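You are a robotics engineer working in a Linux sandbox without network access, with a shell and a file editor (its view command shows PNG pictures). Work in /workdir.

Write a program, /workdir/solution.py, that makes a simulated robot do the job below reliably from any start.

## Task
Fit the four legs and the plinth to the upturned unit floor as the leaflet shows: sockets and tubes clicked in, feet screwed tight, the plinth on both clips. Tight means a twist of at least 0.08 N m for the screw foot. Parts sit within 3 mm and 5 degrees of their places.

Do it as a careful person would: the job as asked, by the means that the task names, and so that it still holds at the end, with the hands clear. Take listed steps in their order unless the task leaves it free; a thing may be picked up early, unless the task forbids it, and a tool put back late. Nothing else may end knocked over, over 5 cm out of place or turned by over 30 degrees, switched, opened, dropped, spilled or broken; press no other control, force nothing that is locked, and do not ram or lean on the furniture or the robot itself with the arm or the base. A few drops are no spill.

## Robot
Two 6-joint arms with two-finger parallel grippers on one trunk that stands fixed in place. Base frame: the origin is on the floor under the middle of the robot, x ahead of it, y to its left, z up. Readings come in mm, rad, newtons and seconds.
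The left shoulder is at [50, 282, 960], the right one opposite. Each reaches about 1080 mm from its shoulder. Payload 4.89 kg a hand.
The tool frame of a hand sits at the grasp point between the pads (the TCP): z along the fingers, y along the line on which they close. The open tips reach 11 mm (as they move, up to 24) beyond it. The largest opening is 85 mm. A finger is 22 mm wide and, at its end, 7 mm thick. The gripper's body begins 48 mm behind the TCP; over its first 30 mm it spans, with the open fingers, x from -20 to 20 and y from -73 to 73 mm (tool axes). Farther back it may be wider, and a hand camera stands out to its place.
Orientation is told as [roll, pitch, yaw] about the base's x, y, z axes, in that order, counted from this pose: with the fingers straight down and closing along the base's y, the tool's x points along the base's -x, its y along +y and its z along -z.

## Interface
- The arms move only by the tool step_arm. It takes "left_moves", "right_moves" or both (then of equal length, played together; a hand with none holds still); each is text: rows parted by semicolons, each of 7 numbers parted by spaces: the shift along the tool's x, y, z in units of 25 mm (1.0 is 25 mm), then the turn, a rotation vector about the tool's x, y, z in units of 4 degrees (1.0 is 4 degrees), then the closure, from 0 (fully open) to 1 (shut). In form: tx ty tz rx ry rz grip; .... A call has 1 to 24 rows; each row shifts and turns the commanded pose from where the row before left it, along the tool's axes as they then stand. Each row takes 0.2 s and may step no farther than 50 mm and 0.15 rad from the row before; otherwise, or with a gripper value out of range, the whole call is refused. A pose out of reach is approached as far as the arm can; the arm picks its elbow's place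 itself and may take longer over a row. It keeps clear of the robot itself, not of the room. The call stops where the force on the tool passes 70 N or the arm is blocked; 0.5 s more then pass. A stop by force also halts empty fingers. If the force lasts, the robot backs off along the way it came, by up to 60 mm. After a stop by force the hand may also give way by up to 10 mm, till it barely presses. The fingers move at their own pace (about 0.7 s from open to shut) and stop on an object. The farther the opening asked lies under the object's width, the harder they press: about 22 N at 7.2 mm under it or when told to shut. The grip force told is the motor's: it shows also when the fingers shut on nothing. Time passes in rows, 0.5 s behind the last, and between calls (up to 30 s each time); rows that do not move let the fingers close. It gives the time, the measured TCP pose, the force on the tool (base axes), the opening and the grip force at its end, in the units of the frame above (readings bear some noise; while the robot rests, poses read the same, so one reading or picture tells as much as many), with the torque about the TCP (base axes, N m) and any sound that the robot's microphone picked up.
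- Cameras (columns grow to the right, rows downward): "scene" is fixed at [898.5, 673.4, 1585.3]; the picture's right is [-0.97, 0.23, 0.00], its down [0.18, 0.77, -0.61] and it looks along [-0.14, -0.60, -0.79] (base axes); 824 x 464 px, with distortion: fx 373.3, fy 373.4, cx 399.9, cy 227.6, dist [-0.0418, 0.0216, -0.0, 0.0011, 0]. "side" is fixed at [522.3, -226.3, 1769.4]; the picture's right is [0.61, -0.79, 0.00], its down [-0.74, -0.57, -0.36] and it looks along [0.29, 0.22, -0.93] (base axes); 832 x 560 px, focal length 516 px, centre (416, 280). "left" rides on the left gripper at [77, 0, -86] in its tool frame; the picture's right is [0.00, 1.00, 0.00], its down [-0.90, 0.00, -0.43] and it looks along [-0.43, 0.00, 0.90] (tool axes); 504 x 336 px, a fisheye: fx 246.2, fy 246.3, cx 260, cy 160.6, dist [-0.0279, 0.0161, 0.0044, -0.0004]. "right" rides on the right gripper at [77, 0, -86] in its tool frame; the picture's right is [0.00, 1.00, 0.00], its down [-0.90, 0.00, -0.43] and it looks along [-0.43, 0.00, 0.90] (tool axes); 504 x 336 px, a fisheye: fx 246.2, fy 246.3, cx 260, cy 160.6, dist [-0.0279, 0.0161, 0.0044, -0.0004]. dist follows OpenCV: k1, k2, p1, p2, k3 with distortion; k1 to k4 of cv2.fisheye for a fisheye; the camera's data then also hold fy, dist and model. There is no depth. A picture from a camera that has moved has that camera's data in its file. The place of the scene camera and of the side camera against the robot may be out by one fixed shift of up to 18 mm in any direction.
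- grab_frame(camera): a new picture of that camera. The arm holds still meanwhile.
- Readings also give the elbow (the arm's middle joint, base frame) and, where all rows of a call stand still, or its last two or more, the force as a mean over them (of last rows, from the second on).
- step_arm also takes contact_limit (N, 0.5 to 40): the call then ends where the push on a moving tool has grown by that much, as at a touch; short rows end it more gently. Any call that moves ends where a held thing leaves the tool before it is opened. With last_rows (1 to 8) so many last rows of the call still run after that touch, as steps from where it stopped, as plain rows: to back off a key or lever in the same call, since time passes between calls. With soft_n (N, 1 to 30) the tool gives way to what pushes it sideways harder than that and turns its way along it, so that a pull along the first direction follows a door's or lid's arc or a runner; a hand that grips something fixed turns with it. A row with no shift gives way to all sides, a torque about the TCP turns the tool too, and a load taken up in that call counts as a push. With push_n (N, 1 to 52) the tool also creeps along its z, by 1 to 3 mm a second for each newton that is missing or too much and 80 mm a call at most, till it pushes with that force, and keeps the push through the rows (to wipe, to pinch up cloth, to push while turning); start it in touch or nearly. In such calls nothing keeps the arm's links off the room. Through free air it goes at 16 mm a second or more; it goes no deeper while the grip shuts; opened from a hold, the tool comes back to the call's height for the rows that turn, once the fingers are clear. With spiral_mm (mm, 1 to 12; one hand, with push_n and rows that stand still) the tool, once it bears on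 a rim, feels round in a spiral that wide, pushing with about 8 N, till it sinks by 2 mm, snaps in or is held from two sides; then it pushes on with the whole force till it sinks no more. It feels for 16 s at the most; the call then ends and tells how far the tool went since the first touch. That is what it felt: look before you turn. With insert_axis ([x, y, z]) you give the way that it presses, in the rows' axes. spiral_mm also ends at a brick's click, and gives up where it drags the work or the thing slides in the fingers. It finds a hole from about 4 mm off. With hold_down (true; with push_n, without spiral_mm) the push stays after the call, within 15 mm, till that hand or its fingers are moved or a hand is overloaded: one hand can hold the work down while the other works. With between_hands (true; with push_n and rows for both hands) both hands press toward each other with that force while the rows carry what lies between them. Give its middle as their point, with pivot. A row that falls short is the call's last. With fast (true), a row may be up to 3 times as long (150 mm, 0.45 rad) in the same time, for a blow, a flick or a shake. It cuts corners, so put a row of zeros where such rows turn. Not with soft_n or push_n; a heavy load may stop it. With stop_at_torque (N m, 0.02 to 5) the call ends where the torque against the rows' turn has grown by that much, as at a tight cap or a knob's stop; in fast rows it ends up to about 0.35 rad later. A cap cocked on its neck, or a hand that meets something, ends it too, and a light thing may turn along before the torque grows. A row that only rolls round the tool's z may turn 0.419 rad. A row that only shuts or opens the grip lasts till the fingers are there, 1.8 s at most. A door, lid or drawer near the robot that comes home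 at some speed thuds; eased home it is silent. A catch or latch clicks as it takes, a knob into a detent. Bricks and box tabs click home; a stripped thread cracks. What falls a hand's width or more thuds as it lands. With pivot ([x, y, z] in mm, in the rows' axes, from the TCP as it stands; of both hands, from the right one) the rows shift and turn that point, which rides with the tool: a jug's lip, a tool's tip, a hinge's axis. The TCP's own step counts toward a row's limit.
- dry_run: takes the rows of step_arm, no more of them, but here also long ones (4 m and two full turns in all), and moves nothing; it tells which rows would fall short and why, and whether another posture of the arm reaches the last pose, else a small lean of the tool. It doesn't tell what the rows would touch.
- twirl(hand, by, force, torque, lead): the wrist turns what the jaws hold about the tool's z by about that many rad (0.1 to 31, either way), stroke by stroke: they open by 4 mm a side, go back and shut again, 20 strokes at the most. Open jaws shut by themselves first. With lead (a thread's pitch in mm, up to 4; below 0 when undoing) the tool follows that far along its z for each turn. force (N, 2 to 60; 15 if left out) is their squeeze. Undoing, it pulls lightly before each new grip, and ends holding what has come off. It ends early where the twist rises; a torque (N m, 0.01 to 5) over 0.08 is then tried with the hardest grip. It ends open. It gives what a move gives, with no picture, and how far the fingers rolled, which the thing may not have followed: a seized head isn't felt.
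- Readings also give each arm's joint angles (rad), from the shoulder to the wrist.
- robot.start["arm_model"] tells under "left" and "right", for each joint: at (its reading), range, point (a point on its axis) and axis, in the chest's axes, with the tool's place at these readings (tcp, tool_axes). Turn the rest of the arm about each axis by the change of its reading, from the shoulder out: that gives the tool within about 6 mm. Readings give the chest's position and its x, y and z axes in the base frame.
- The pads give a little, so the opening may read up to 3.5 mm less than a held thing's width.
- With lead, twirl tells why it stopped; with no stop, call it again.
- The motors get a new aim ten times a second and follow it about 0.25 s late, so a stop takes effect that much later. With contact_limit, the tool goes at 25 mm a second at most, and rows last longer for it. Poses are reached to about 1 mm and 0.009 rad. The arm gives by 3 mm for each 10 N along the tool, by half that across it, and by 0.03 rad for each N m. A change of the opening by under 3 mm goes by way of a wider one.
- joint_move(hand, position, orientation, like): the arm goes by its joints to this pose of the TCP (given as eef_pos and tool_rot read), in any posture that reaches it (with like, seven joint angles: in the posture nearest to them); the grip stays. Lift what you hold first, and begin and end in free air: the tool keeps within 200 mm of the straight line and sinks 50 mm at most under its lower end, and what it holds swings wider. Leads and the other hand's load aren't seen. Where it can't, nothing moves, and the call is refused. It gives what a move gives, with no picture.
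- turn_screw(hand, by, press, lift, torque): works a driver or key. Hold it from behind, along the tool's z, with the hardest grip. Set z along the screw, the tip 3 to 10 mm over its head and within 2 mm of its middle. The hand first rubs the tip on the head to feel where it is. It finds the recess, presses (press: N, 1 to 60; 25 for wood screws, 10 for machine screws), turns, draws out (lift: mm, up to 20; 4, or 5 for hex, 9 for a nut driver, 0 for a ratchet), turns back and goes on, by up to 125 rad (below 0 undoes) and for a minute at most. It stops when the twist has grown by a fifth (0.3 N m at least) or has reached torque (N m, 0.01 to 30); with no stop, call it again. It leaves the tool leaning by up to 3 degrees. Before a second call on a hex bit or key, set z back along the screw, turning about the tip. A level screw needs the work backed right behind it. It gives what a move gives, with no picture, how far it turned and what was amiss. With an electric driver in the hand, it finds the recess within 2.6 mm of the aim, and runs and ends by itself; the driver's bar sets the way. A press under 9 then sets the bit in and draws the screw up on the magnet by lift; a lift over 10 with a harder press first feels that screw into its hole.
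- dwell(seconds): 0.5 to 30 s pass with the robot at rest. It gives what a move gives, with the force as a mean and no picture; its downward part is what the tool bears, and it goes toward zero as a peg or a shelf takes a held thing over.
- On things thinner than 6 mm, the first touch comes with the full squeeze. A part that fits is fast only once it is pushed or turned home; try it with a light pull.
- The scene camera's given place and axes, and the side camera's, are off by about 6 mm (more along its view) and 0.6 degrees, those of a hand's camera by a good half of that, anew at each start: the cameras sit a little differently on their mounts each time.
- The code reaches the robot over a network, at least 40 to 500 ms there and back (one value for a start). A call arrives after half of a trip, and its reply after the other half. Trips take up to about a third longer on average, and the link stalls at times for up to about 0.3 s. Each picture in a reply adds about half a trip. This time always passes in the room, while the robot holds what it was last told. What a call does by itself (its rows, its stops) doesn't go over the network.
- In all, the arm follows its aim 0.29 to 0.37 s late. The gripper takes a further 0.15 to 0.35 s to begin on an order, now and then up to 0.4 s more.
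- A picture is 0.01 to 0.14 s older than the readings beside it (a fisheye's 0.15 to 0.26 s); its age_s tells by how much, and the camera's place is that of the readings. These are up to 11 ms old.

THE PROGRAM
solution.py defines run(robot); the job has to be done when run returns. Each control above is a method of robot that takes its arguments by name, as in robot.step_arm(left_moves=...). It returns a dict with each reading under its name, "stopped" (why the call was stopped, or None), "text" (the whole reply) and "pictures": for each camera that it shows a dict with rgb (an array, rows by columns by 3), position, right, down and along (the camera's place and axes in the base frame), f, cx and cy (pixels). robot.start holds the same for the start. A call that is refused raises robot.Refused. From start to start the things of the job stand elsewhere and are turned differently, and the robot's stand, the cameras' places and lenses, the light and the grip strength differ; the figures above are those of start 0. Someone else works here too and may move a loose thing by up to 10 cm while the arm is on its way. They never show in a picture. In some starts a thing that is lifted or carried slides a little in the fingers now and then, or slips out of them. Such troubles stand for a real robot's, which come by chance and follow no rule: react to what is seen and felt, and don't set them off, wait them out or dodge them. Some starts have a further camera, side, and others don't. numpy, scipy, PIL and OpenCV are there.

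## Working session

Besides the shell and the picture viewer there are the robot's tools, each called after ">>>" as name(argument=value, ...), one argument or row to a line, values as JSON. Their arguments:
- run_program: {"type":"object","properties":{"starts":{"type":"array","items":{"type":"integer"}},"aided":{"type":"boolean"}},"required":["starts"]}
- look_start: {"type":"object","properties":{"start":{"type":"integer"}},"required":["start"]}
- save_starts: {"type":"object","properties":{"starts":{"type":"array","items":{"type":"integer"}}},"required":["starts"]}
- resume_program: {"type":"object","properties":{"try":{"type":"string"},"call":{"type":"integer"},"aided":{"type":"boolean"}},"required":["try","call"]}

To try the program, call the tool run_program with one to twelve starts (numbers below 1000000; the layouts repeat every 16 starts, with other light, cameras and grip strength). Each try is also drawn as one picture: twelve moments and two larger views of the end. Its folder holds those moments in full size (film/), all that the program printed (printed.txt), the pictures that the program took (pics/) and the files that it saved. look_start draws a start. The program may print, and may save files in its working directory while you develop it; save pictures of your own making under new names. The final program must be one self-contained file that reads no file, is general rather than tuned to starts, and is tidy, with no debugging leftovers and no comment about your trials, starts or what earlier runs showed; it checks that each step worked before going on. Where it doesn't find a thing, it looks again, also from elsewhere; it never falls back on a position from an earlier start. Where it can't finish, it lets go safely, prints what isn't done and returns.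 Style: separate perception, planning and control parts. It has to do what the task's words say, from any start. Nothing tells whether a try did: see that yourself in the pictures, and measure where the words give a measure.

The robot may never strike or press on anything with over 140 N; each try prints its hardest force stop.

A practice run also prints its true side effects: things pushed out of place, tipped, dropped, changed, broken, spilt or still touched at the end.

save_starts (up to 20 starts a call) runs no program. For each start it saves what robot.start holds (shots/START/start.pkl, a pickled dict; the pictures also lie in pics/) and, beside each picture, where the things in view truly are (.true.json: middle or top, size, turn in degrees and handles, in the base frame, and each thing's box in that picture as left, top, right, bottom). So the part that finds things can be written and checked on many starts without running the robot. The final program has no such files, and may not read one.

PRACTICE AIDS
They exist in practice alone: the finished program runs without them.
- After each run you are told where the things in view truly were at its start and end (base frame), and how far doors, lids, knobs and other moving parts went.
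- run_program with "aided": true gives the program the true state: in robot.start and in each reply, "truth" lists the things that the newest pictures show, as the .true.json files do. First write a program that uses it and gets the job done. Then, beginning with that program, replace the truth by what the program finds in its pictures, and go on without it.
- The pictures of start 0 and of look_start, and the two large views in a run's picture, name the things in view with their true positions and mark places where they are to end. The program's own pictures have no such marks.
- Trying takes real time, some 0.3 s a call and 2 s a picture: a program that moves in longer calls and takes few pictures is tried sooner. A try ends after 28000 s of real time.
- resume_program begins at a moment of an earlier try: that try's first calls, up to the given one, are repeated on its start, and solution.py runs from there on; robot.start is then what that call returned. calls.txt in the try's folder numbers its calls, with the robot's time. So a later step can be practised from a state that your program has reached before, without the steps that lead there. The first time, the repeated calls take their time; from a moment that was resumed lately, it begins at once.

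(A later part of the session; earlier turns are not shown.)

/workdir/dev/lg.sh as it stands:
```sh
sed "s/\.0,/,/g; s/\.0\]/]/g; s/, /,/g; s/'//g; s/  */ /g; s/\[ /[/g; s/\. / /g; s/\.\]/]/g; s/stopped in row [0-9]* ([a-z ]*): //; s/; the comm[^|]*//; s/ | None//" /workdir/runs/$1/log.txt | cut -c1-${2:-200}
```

>>> run_program(
  starts=[9,25],
  aided=true,
)

```text
start 9: the program ran to its end; ended at 107 s after 49 calls; force stops 0; side effects: ul plinth is still touched; picture: runs/023_start9/film.png
truly, at the start (base frame, mm): unit floor panel middle [645.0, -73.0, 731.0], turned -5.0 degrees; plinth clip middle [855.0, 23.0, 735.0], turned 3.0 degrees; plinth clip middle [992.0, -92.0, 735.0], turned -79.0 degrees; sage plinth middle [1051.0, -90.0, 796.0], turned -90.0 degrees; leg socket middle [310.0, -15.0, 741.0], turned 177.0 degrees; leg socket middle [404.0, -263.0, 741.0], turned 11.0 degrees; leg socket middle [334.0, 90.0, 741.0], turned 177.0 degrees; leg socket middle [429.0, 85.0, 741.0], turned 0.0 degrees; leg tube middle [420.0, -36.0, 782.0], turned -10.0 degrees; leg tube middle [269.0, 173.0, 782.0], turned 19.0 degrees; leg tube middle [218.0, -232.0, 782.0], turned 15.0 degrees; leg tube middle [410.0, 155.0, 782.0], turned 25.0 degrees; screw foot middle [870.0, -227.0, 741.0], turned 121.0 degrees; screw foot middle [970.0, -205.0, 741.0], turned -52.0 degrees; screw foot middle [854.0, -141.0, 741.0], turned -5.0 degrees; screw foot middle [867.0, -60.0, 741.0], turned -14.0 degrees
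truly, at the end (base frame, mm): unit floor panel middle [645.0, -73.0, 731.0], turned -5.0 degrees; plinth clip middle [855.0, 23.0, 735.0], turned 3.0 degrees; plinth clip middle [992.0, -92.0, 735.0], turned -79.0 degrees; sage plinth middle [1043.0, -89.0, 798.0], turned -90.0 degrees; leg socket middle [310.0, -15.0, 741.0], turned 177.0 degrees; leg socket middle [404.0, -263.0, 741.0], turned 11.0 degrees; leg socket middle [334.0, 90.0, 741.0], turned 177.0 degrees; leg socket middle [429.0, 85.0, 741.0], turned 0.0 degrees; leg tube middle [420.0, -36.0, 782.0], turned -10.0 degrees; leg tube middle [269.0, 173.0, 782.0], turned 19.0 degrees; leg tube middle [218.0, -232.0, 782.0], turned 15.0 degrees; leg tube middle [410.0, 155.0, 782.0], turned 25.0 degrees; screw foot middle [870.0, -227.0, 741.0], turned 121.0 degrees; screw foot middle [970.0, -205.0, 741.0], turned -52.0 degrees; screw foot middle [854.0, -141.0, 741.0], turned -5.0 degrees; screw foot middle [867.0, -60.0, 741.0], turned -14.0 degrees

start 25: the program ran to its end; ended at 94 s after 48 calls; force stops 0; side effects: ul plinth is still touched; picture: runs/023_start25/film.png
truly, at the start (base frame, mm): unit floor panel middle [645.0, -73.0, 731.0], turned -5.0 degrees; plinth clip middle [855.0, 23.0, 735.0], turned 3.0 degrees; plinth clip middle [992.0, -92.0, 735.0], turned -79.0 degrees; sage plinth middle [1051.0, -90.0, 796.0], turned -90.0 degrees; leg socket middle [310.0, -15.0, 741.0], turned 177.0 degrees; leg socket middle [404.0, -263.0, 741.0], turned 11.0 degrees; leg socket middle [334.0, 90.0, 741.0], turned 177.0 degrees; leg socket middle [429.0, 85.0, 741.0], turned 0.0 degrees; leg tube middle [420.0, -36.0, 782.0], turned -10.0 degrees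; leg tube middle [269.0, 173.0, 782.0], turned 19.0 degrees; leg tube middle [218.0, -232.0, 782.0], turned 15.0 degrees; leg tube middle [411.0, 155.0, 782.0], turned 25.0 degrees; screw foot middle [870.0, -228.0, 741.0], turned 121.0 degrees; screw foot middle [970.0, -206.0, 741.0], turned -52.0 degrees; screw foot middle [854.0, -142.0, 741.0], turned -5.0 degrees; screw foot middle [867.0, -61.0, 741.0], turned -14.0 degrees
truly, at the end (base frame, mm): unit floor panel middle [645.0, -73.0, 731.0], turned -5.0 degrees; plinth clip middle [855.0, 23.0, 735.0], turned 3.0 degrees; plinth clip middle [992.0, -92.0, 735.0], turned -79.0 degrees; sage plinth middle [1042.0, -89.0, 799.0], turned -90.0 degrees; leg socket middle [310.0, -15.0, 741.0], turned 177.0 degrees; leg socket middle [404.0, -263.0, 741.0], turned 11.0 degrees; leg socket middle [334.0, 90.0, 741.0], turned 177.0 degrees; leg socket middle [429.0, 85.0, 741.0], turned 0.0 degrees; leg tube middle [420.0, -36.0, 782.0], turned -10.0 degrees; leg tube middle [269.0, 173.0, 782.0], turned 19.0 degrees; leg tube middle [218.0, -232.0, 782.0], turned 15.0 degrees; leg tube middle [411.0, 155.0, 782.0], turned 25.0 degrees; screw foot middle [870.0, -228.0, 741.0], turned 121.0 degrees; screw foot middle [970.0, -206.0, 741.0], turned -52.0 degrees; screw foot middle [854.0, -142.0, 741.0], turned -5.0 degrees; screw foot middle [867.0, -61.0, 741.0], turned -14.0 degrees
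```

```bash
cd /workdir; for d in $(ls runs | tail -2); do bash dev/lg.sh $d 220 | tail -n +5; done
```

```text
[46 t90] taken [([1052,-90,796],-90,1)] [1048 -94 862] 31.8 35.1 [-6.9 -0.4 2.3] [-0.01 0.76 -0.07] [[1048 -90 796]] 2
[47 t94] ! the force on the tool changed by as much as was asked; the 
[48 t94] follow True [([1042,-89,799],-90,8)] [1031 -93 872] 21.5 35.3 [22.1 6 -0.2] [0.06 0.53 -0.01] [[1055 -88 808]] 24
[48 t94] Traceback (most recent call last):
 File "solution.py",line 2411,in run
 f.tip_out(h); h.look()
 ~~~~~~~~~^^^
 File "solution.py",line 2123,in tip_out
 raise Failure("the plinth jams in its stand")
<run_path>.Failure: the plinth jams in its stand

[47 t102] taken [([1051,-89,796],-90,1)] [1046 -95 862] 31.3 35.3 [-6.4 -0.6 2.7] [-0.01 0.91 -0.11] [[1046 -90 796]] 1
[48 t107] ! the force on the tool changed by as much as was asked; the 
[49 t107] follow True [([1043,-89,798],-90,8)] [1032 -96 873] 20.8 34.5 [22.4 4.6 1.3] [0.04 0.47 -0.12] [[1056 -91 809]] 23
[49 t107] Traceback (most recent call last):
 File "solution.py",line 2411,in run
 f.tip_out(h); h.look()
 ~~~~~~~~~^^^
 File "solution.py",line 2123,in tip_out
 raise Failure("the plinth jams in its stand")
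<run_path>.Failure: the plinth jams in its stand
```

```bash
cd /workdir; ls; ls dev dev/src; wc -l dev/src/*; cat dev/mk.sh; cat dev/src/00_head.py dev/src/10_things.py
```

```text
dev
pics
runs
shots
solution.py
start0
sum.py
dev:
base0.py
cam.py
ck.py
collect.py
e1.py
e2.py
e3.py
e4.py
e5.py
e5s.py
e6.py
e6lib.py
e7.py
held.py
hooks.py
lg.sh
lib.py
map.py
mk.sh
mock.py
mont.py
pr.sh
pxstat.py
s7.pkl
shadow.py
src
sub.py
t0.py
t1.py
t2.py
t3.py
t4.py
world0.pkl
world1.pkl
world10.pkl
world13.pkl
world14.pkl
world2.pkl
world3.pkl
world4.pkl
world6.pkl
world7.pkl
world8.pkl
world9.pkl
x1.py
x2.py
x3.py
x4.py

dev/src:
00_head.py
10_things.py
20_arm.py
30_see.py
40_plan.py
50_control.py
60_job.py
    97 dev/src/00_head.py
   216 dev/src/10_things.py
   110 dev/src/20_arm.py
   664 dev/src/30_see.py
   493 dev/src/40_plan.py
   120 dev/src/50_control.py
   591 dev/src/60_job.py
  2291 total
cd /workdir; cat dev/src/*.py $@ > solution.py; python -m pyflakes solution.py 2>/dev/null; python -c "import ast;ast.parse(open('solution.py').read())"
"""Fit four legs and a plinth to an upturned unit floor with a two-armed robot.

The file has five parts: the things of the job, the arms, perception, planning and control.
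Lengths are in mm, angles in rad, forces in N. A pose is a 4 x 4 matrix in the base frame.
"""
import copy
import itertools
from dataclasses import dataclass, field
from functools import cache, cached_property, partial

import cv2
import numpy as np
from scipy import ndimage
from scipy.spatial import ConvexHull, cKDTree
from scipy.spatial.transform import Rotation

DEG = np.pi / 180
X, Y, Z = np.eye(3)


class Failure(Exception):
    """A step did not work out; the message says which."""


def frame(axes=np.eye(3), origin=(0, 0, 0)):
    """Pose, or stack of poses, from rotation matrices and positions."""
    axes, origin = np.asarray(axes, float), np.asarray(origin, float)
    pose = np.zeros(np.broadcast_shapes(axes.shape[:-2], origin.shape[:-1]) + (4, 4))
    pose[..., :3, :3], pose[..., :3, 3], pose[..., 3, 3] = axes, origin, 1
    return pose


def shift(*offset):
    return frame(origin=np.stack(np.broadcast_arrays(*offset), -1))


def raised(pose, height):
    return shift(0, 0, height) @ pose


def turn(axis, angle):
    vector = np.asarray(angle, float)[..., None] * axis
    return frame(Rotation.from_rotvec(vector.reshape(-1, 3)).as_matrix().reshape(vector.shape + (3,)))


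def inverse(pose):
    return np.linalg.inv(pose)


def carry(pose, points):
    """Points (n x 3) of a frame, or of a stack of frames, told in the parent frame."""
    return points @ np.swapaxes(pose[..., :3, :3], -1, -2) + pose[..., None, :3, 3]


def length(vectors):
    return np.sqrt(np.einsum("...i,...i", vectors, vectors))


def unit(vectors):
    return vectors / (length(vectors)[..., None] + 1e-12)


def wrap(angle):
    return (angle + np.pi) % (2 * np.pi) - np.pi


def heading(pose):
    """How far a level pose is turned about the vertical."""
    return np.arctan2(pose[..., 1, 0], pose[..., 0, 0])


def slant(pose):
    """Angle between a pose's z axis and the vertical."""
    return np.arccos(np.clip(pose[..., 2, 2], -1, 1))


def apart(first, second):
    return float(np.linalg.norm(first[:3, 3] - second[:3, 3]))


def rotation_between(first, second):
    """Rotation vector from one pose to another, in the axes of the first."""
    return Rotation.from_matrix(first[:3, :3].T @ second[:3, :3]).as_rotvec()


def ramp(value, zero, one):
    return np.clip((value - zero) / (one - zero), 0, 1)


def median(values, otherwise):
    """The median of those values that are numbers."""
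    numbers = np.asarray(values)[np.isfinite(values)]
    return np.median(numbers) if len(numbers) else otherwise


def lattice(*axes):
    return np.stack(np.meshgrid(*axes, indexing="ij"), -1)


# ======================================================================================
# The things of the job
# ======================================================================================

@dataclass(frozen=True)
class Round:
    """A cylinder about the z axis, hollow if it has a bore."""
    low: float
    high: float
    radius: float
    bore: float = 0.0

    def distance(self, points):
        radial = np.hypot(points[..., 0], points[..., 1])
        side = np.maximum(radial - self.radius, self.bore - radial if self.bore else -np.inf)
        end = np.maximum(self.low - points[..., 2], points[..., 2] - self.high)
        return np.hypot(np.maximum(side, 0), np.maximum(end, 0)) + np.minimum(np.maximum(side, end), 0)

    def entry(self, eye, rays):
        """Where eye + t * ray first meets the solid; infinite for a miss."""
        ends = np.array([[self.low - eye[2]], [self.high - eye[2]]]) / (rays[:, 2] + 1e-9)
        square = rays[:, 0] ** 2 + rays[:, 1] ** 2 + 1e-9
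        middle = -(rays[:, :2] @ eye[:2]) / square
        miss = eye[:2] @ eye[:2] - middle ** 2 * square
        half = np.sqrt(np.maximum(self.radius ** 2 - miss, 0) / square)
        first, last = np.maximum(ends.min(0), middle - half), np.minimum(ends.max(0), middle + half)
        hollow = miss + square * ((ends - middle) ** 2).max(0) < self.bore ** 2
        return np.where((first < last) & (last > 0) & ~hollow, first, np.inf)

    def edges(self, eye, step):
        """Points and tangents of every line that can be part of the outline."""
        lines = [circle(radius, level, step) for radius in (self.radius, self.bore) if radius
                 for level in (self.low, self.high)]
        reach = np.hypot(eye[0], eye[1])
        if reach > self.radius:
            for side in (-1, 1):
                angle = np.arctan2(eye[1], eye[0]) + side * np.arccos(self.radius / reach)
                foot = self.radius * np.array([np.cos(angle), np.sin(angle), 0])
                lines.append(segment(foot + self.low * Z, foot + self.high * Z, step))
        return lines


@dataclass(frozen=True)
class Box:
    low: tuple
    high: tuple

    def distance(self, points):
        beyond = np.maximum(self.low - points, points - self.high)
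        return np.linalg.norm(np.maximum(beyond, 0), axis=-1) + np.minimum(beyond.max(-1), 0)

    def entry(self, eye, rays):
        ends = (np.array([self.low, self.high]) - eye)[:, None] / (rays + 1e-9)
        first, last = ends.min(0).max(-1), ends.max(0).min(-1)
        return np.where((first < last) & (last > 0), first, np.inf)

    def edges(self, eye, step):
        return [box_edges(self, step)]


@cache
def box_edges(box, step):
    corners = np.array(list(itertools.product(*zip(box.low, box.high))), float)
    lines = [segment(a, b, step) for a, b in itertools.combinations(corners, 2) if np.sum(a != b) == 1]
    return tuple(np.vstack(column) for column in zip(*lines))


@cache
def circle(radius, level, step):
    angle = np.linspace(0, 2 * np.pi, max(12, int(2 * np.pi * radius / step)), endpoint=False)
    cos, sin = np.cos(angle), np.sin(angle)
    return np.stack([radius * cos, radius * sin, level + 0 * cos], -1), np.stack([-sin, cos, 0 * cos], -1)


def segment(start, end, step):
    count = max(1, int(np.linalg.norm(end - start) / step))
    share = (np.arange(count)[:, None] + 0.5) / count
    return start + share * (end - start), np.tile(unit(end - start), (count, 1))


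@dataclass(frozen=True, eq=False)
class Shape:
    """A kind of thing. Its z axis points up once it is fitted, and tone names its colour."""
    name: str
    tone: str
    solids: tuple
    holes: tuple = ()
    marks: tuple = ()           # flat shapes of another tone on its faces

    def distance(self, points):
        return np.min([solid.distance(points) for solid in self.solids], axis=0)

    def entry(self, eye, rays):
        return np.min([solid.entry(eye, rays) for solid in self.solids], axis=0)

    @cached_property
    def rim(self):
        """Points along all edges."""
        return np.vstack([points for solid in self.solids for points, _ in solid.edges(np.zeros(3), 5)])

    @cached_property
    def middle(self):
        return np.array([0, 0, (self.rim[:, 2].min() + self.rim[:, 2].max()) / 2])

    @cached_property
    def size(self):
        return float(np.linalg.norm(self.rim - self.middle, axis=1).max())


HOLE_RADIUS = 7.5
PANEL_THICKNESS = 19.5          # with the mat under it
LABEL_MIDDLE, LABEL_AREA = 81.0, 110 * 40.0
POCKET_LEVEL = 36.0

MOUTH = Shape("mouth", "deep", (Round(41.9, 42, 19),))
SOCKET = Shape("socket", "dark", (Round(0, 12, 7), Round(12, 16, 29), Round(16, 42, 23)), marks=(MOUTH,))
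TUBE = Shape("tube", "dark", (Round(0, 104, 18.5), Round(104, 125, 15)))
FOOT = Shape("foot", "dark", (Round(0, 36, 21), Round(36, 42, 28)))
CLIP = Shape("clip", "orange", (Round(0, 14, 23, 19), Box((-7.5, 22, 0.5), (7.5, 35, 8)),
                                Box((-10.3, 34.3, 2), (10.3, 36.7, 24)), Box((-6.5, 34.3, 23), (6.5, 36.7, 30))))
PANEL = Shape("panel", "white", (Box((-150, -135, -18), (150, 135, 0)),),
              holes=((-95, 72), (95, 72), (-95, -72), (95, -72)))
PLINTH = Shape("plinth", "green", (Box((-150, -8, 0), (150, 8, 140)),))
HOLDER = Shape("holder", "white", (Box((-75, -75, -18), (75, 75, 0)),),
               holes=((-45, 45), (45, 45), (-45, -45), (45, -45)))

STOCK = {SOCKET: 4, TUBE: 4, CLIP: 2, FOOT: 4, PLINTH: 1}
SEAT_LEVEL = {SOCKET: -12.0, TUBE: 5.0, CLIP: 30.0, FOOT: 108.0}     # over the panel's top
FRONT_LEGS = (0, 1)             # the holes on the label's side
PLACES = [(shape, leg) for shape in SEAT_LEVEL for leg in (FRONT_LEGS if shape is CLIP else range(4))]
ENTRY = {SOCKET: 12.0, TUBE: 25.0, CLIP: 100.0, FOOT: 22.0}          # over its seat, a part first meets the leg
THREAD, PITCH = 12.0, 4.0       # how far a foot screws down, and by how much in a turn
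PLINTH_SEAT = shift(0, 117, 0)


@dataclass(eq=False)
class Thing:
    shape: Shape
    pose: np.ndarray
    views: list = field(default_factory=list)       # pictures that show it where it now is
    merit: float = 1.0                              # how well it suits them

    @property
    def middle(self):
        return carry(self.pose, self.shape.middle[None])[0]

    @property
    def top(self):
        return carry(self.pose, self.shape.rim)[:, 2].max()

    def distance(self, points):
        return self.shape.distance((points - self.pose[:3, 3]) @ self.pose[:3, :3])

    def entry(self, eye, rays):
        return self.shape.entry((eye - self.pose[:3, 3]) @ self.pose[:3, :3], rays @ self.pose[:3, :3])


def inside(border, points):
    """How far points lie inside a convex border, given as lines (a, b, c)."""
    return -(points[..., :2] @ border[:, :2].T + border[:, 2]).max(-1)


class World:
    """What is known of the bench: the panel, what is fitted to it and what lies around."""

    def __init__(self, panel):
        self.panel = panel
        self.first_place = panel.pose.copy()
        self.table = panel.pose[2, 3] - PANEL_THICKNESS
        self.loose = []             # parts still to be fitted
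        self.fitted = {}            # (shape, leg) -> part; the plinth's leg is None
        self.holder = None
        self.boards = []
        self.table_outline = None
        self.work_area = None       # the outline round the parts as they were laid out
        self.tried = []             # tool poses that a second try had better avoid

    def seat(self, shape, leg):
        """Where a part belongs, in the panel's frame."""
        return PLINTH_SEAT if shape is PLINTH else shift(*PANEL.holes[leg], SEAT_LEVEL[shape])

    def fit(self, shape, leg, pose):
        self.fitted[shape, leg] = Thing(shape, self.panel.pose @ pose)

    def leg_under(self, part):
        """The leg on which an upright part stands, or None."""
        offsets = length(carry(inverse(self.panel.pose), part.middle[None])[:, :2] - PANEL.holes)
        return int(offsets.argmin()) if offsets.min() < 6 and slant(part.pose) < 10 * DEG else None

    def finished(self, panel_pose):
        """The bench as it will be with all legs on and the panel at this pose."""
        world = copy.copy(self)
        world.panel, world.loose, world.fitted = Thing(PANEL, panel_pose), self.stock(PLINTH), {}
        for shape, leg in PLACES:
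            world.fit(shape, leg, world.seat(shape, leg))
        return world

    def stock(self, shape):
        return [part for part in self.loose if part.shape is shape]

    def seated(self, shape, leg):
        """Where a part belongs, in the base frame."""
        return self.panel.pose @ self.seat(shape, leg)

    def leg(self, leg):
        return [part for (_, where), part in self.fitted.items() if where == leg]

    def move_panel(self, moved):
        for thing in (self.panel, *self.fitted.values()):
            thing.pose = moved @ thing.pose

    def things(self, without=()):
        everything = [self.panel, self.holder, *self.boards, *self.loose, *self.fitted.values()]
        return [thing for thing in everything if thing is not None and thing not in without]
```

```bash
cd /workdir; cat dev/src/20_arm.py
```

```text
# ======================================================================================
# The arms
# ======================================================================================

FULL_OPENING = 85.0
TOOL_DOWN = frame(np.diag([-1.0, 1.0, -1.0]))
CAMERA_ON_TOOL = frame(np.array([[0, -0.903, -0.4296], [1, 0, 0], [0, -0.4296, 0.903]]), (77, 0, -86))
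HAND = Shape("hand", "dark", (Box((-14, -24, -48), (14, 24, 24)), Box((-22, -72, -95), (22, 72, -35)),
                              Box((-62, -32, -135), (104, 32, -78)), Round(-250, -90, 45)))


def tool_pose(position, yaw=0.0, lean=0.0):
    """Fingers down, leaned about their closing line by lean and turned about the vertical by yaw."""
    return frame(origin=position) @ turn(Z, yaw) @ turn(Y, -np.asarray(lean)) @ TOOL_DOWN


def finger_tip(opening):
    """How far the finger tips reach beyond the TCP."""
    return np.sqrt(57.0 ** 2 - (opening / 2 - 6) ** 2) - 33


def hand_spheres(opening, closes_to=None):
    """The gripper as rows of (x, y, z, radius) in the tool frame, with the tips' way as it closes."""
    half, tip = opening / 2, finger_tip(opening)
    longest = finger_tip(opening if closes_to is None else closes_to)
    elbow = 54 + 11 * opening / FULL_OPENING
    finger = [(x, half + 3.5, z, 3.5) for x in (-8.3, 0, 8.3) for z in (longest - 2.8, tip - 11, tip - 21, tip - 31)]
    finger += [(x, y, z, 10) for x in (-8, 8) for y, z in
               ((half + 11, tip - 44), (half + 21, tip - 53), ((half + 21 + elbow) / 2, -55), (elbow, -70),
                (elbow, -85), (0, -58), (18, -58), (36, -58))]
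    finger += [(0, 30, -82, 22), (82, 8, -102, 21)]
    body = [(0, 0, -82, 22), (52, 0, -115, 18), (-42, 0, -102, 20), (0, 0, -125, 42), (0, 0, -160, 42),
            (0, 0, -200, 42)]
    return np.array(finger + [(x, -y, z, radius) for x, y, z, radius in finger if y] + body, float)


class Arm:
    """Kinematics of one arm.

    A posture is (azimuth, out, up, pitch, splay, roll): the direction of the arm's plane, the
    place of the first wrist joint in that plane, and the three wrist angles.
    """
    UPPER, FORE, OFFSET, WRIST, TOOL = 425.0, 392.0, 134.0, 100.0, 242.0
    REACH, ROLL = 814.0, 3.0

    def __init__(self, name, start):
        self.name, self.side = name, 1 if name == "left" else -1
        joint = np.array(start["arm_model"][name]["point"][0])
        self.base = start["chest position"] + joint @ np.array(start["chest axes"])
        self.parking = tool_pose((450, 520 * self.side, 1090))
        self.partner = []           # the other arm, as it stands while this one works

    def posture(self, pose):
        along = pose[..., :3, 2]
        wrist = pose[..., :3, 3] - self.TOOL * along - self.base
        radius = np.maximum(np.hypot(wrist[..., 0], wrist[..., 1]), self.OFFSET + 1)
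        azimuth = np.arctan2(wrist[..., 1], wrist[..., 0]) + self.side * np.arcsin(self.OFFSET / radius)
        ahead = along[..., 0] * np.cos(azimuth) + along[..., 1] * np.sin(azimuth)
        aside = along[..., 1] * np.cos(azimuth) - along[..., 0] * np.sin(azimuth)
        pitch, splay = np.arctan2(ahead, -along[..., 2]), np.arcsin(np.clip(aside, -1, 1))
        rest = inverse(self._wrist_axes(azimuth, pitch, splay)) @ pose
        out = np.sqrt(radius ** 2 - self.OFFSET ** 2) - self.WRIST * np.cos(pitch)
        up = wrist[..., 2] - self.WRIST * np.sin(pitch)
        return np.stack([azimuth, out, up, pitch, splay, heading(rest)], -1)

    @staticmethod
    def _wrist_axes(azimuth, pitch, splay):
        return turn(Z, azimuth) @ turn(Y, -pitch) @ turn(X, splay) @ TOOL_DOWN

    def pose(self, posture):
        azimuth, out, up, pitch, splay, roll = np.moveaxis(posture, -1, 0)
        wrist = shift(out + self.WRIST * np.cos(pitch), -self.side * self.OFFSET, up + self.WRIST * np.sin(pitch))
        centre = self.base + (turn(Z, azimuth) @ wrist)[..., :3, 3]
        return frame(origin=centre) @ self._wrist_axes(azimuth, pitch, splay) @ turn(Z, roll) @ shift(0, 0, self.TOOL)

    def slack(self, pose):
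        """Reach to spare at these poses; below zero where the arm cannot take them."""
        _, out, up, pitch, splay, roll = np.moveaxis(self.posture(pose), -1, 0)
        allowed = (abs(roll) < self.ROLL) & (abs(splay) < 62 * DEG) & (pitch > -55 * DEG) & (pitch < 75 * DEG)
        return np.where(allowed & (out > 150), self.REACH - np.hypot(out, up), -1000.0)

    def pulled_in(self, pose, slack=4.0):
        """The same pose, drawn toward the shoulder as far as it takes to reach it."""
        posture = self.posture(pose)
        longest = np.sqrt(np.maximum((self.REACH - slack) ** 2 - posture[..., 2] ** 2, 0))
        posture[..., 1] = np.minimum(posture[..., 1], longest)
        return self.pose(posture)

    def bulk(self, pose):
        """The hand and the arm behind it as things to keep clear of."""
        centres, _ = self.spheres(pose[None], np.zeros((0, 4)))
        link = Shape("arm", "dark", (Round(-50, 50, 50),))
        return [Thing(HAND, pose)] + [Thing(link, shift(*centre)) for centre in centres[0]]

    def spheres(self, poses, hand):
        """Centres (n x m x 3) and radii (m) of spheres round the hand, the wrist and the forearm."""
        azimuth, out, up, pitch, _, _ = self.posture(poses).T
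        span = np.minimum(np.hypot(out, up), self.UPPER + self.FORE - 0.1)
        rise = np.arctan2(up, out) + np.arccos((self.UPPER ** 2 + span ** 2 - self.FORE ** 2) / (2 * self.UPPER * span))
        joint = np.stack([out, 0 * out, up], -1)
        elbow = self.UPPER * np.stack([np.cos(rise), 0 * rise, np.sin(rise)], -1)
        inward, link = -self.side * Y, np.stack([np.cos(pitch), 0 * pitch, np.sin(pitch)], -1)
        centres = [joint + share * (elbow - joint) for share in np.arange(0, 0.9, 0.1)]
        centres += [joint + across * inward for across in (-15, 45, 90)]
        centres += [joint + self.OFFSET * inward + reach * link for reach in (-20, 15, 55, 100)]
        links = self.base + np.stack(centres, 1) @ np.swapaxes(turn(Z, azimuth)[:, :3, :3], 1, 2)
        radii = np.concatenate([hand[:, 3], np.full(len(centres), 47.0)])
        return np.concatenate([carry(poses, hand[:, :3]), links], 1), radii
```

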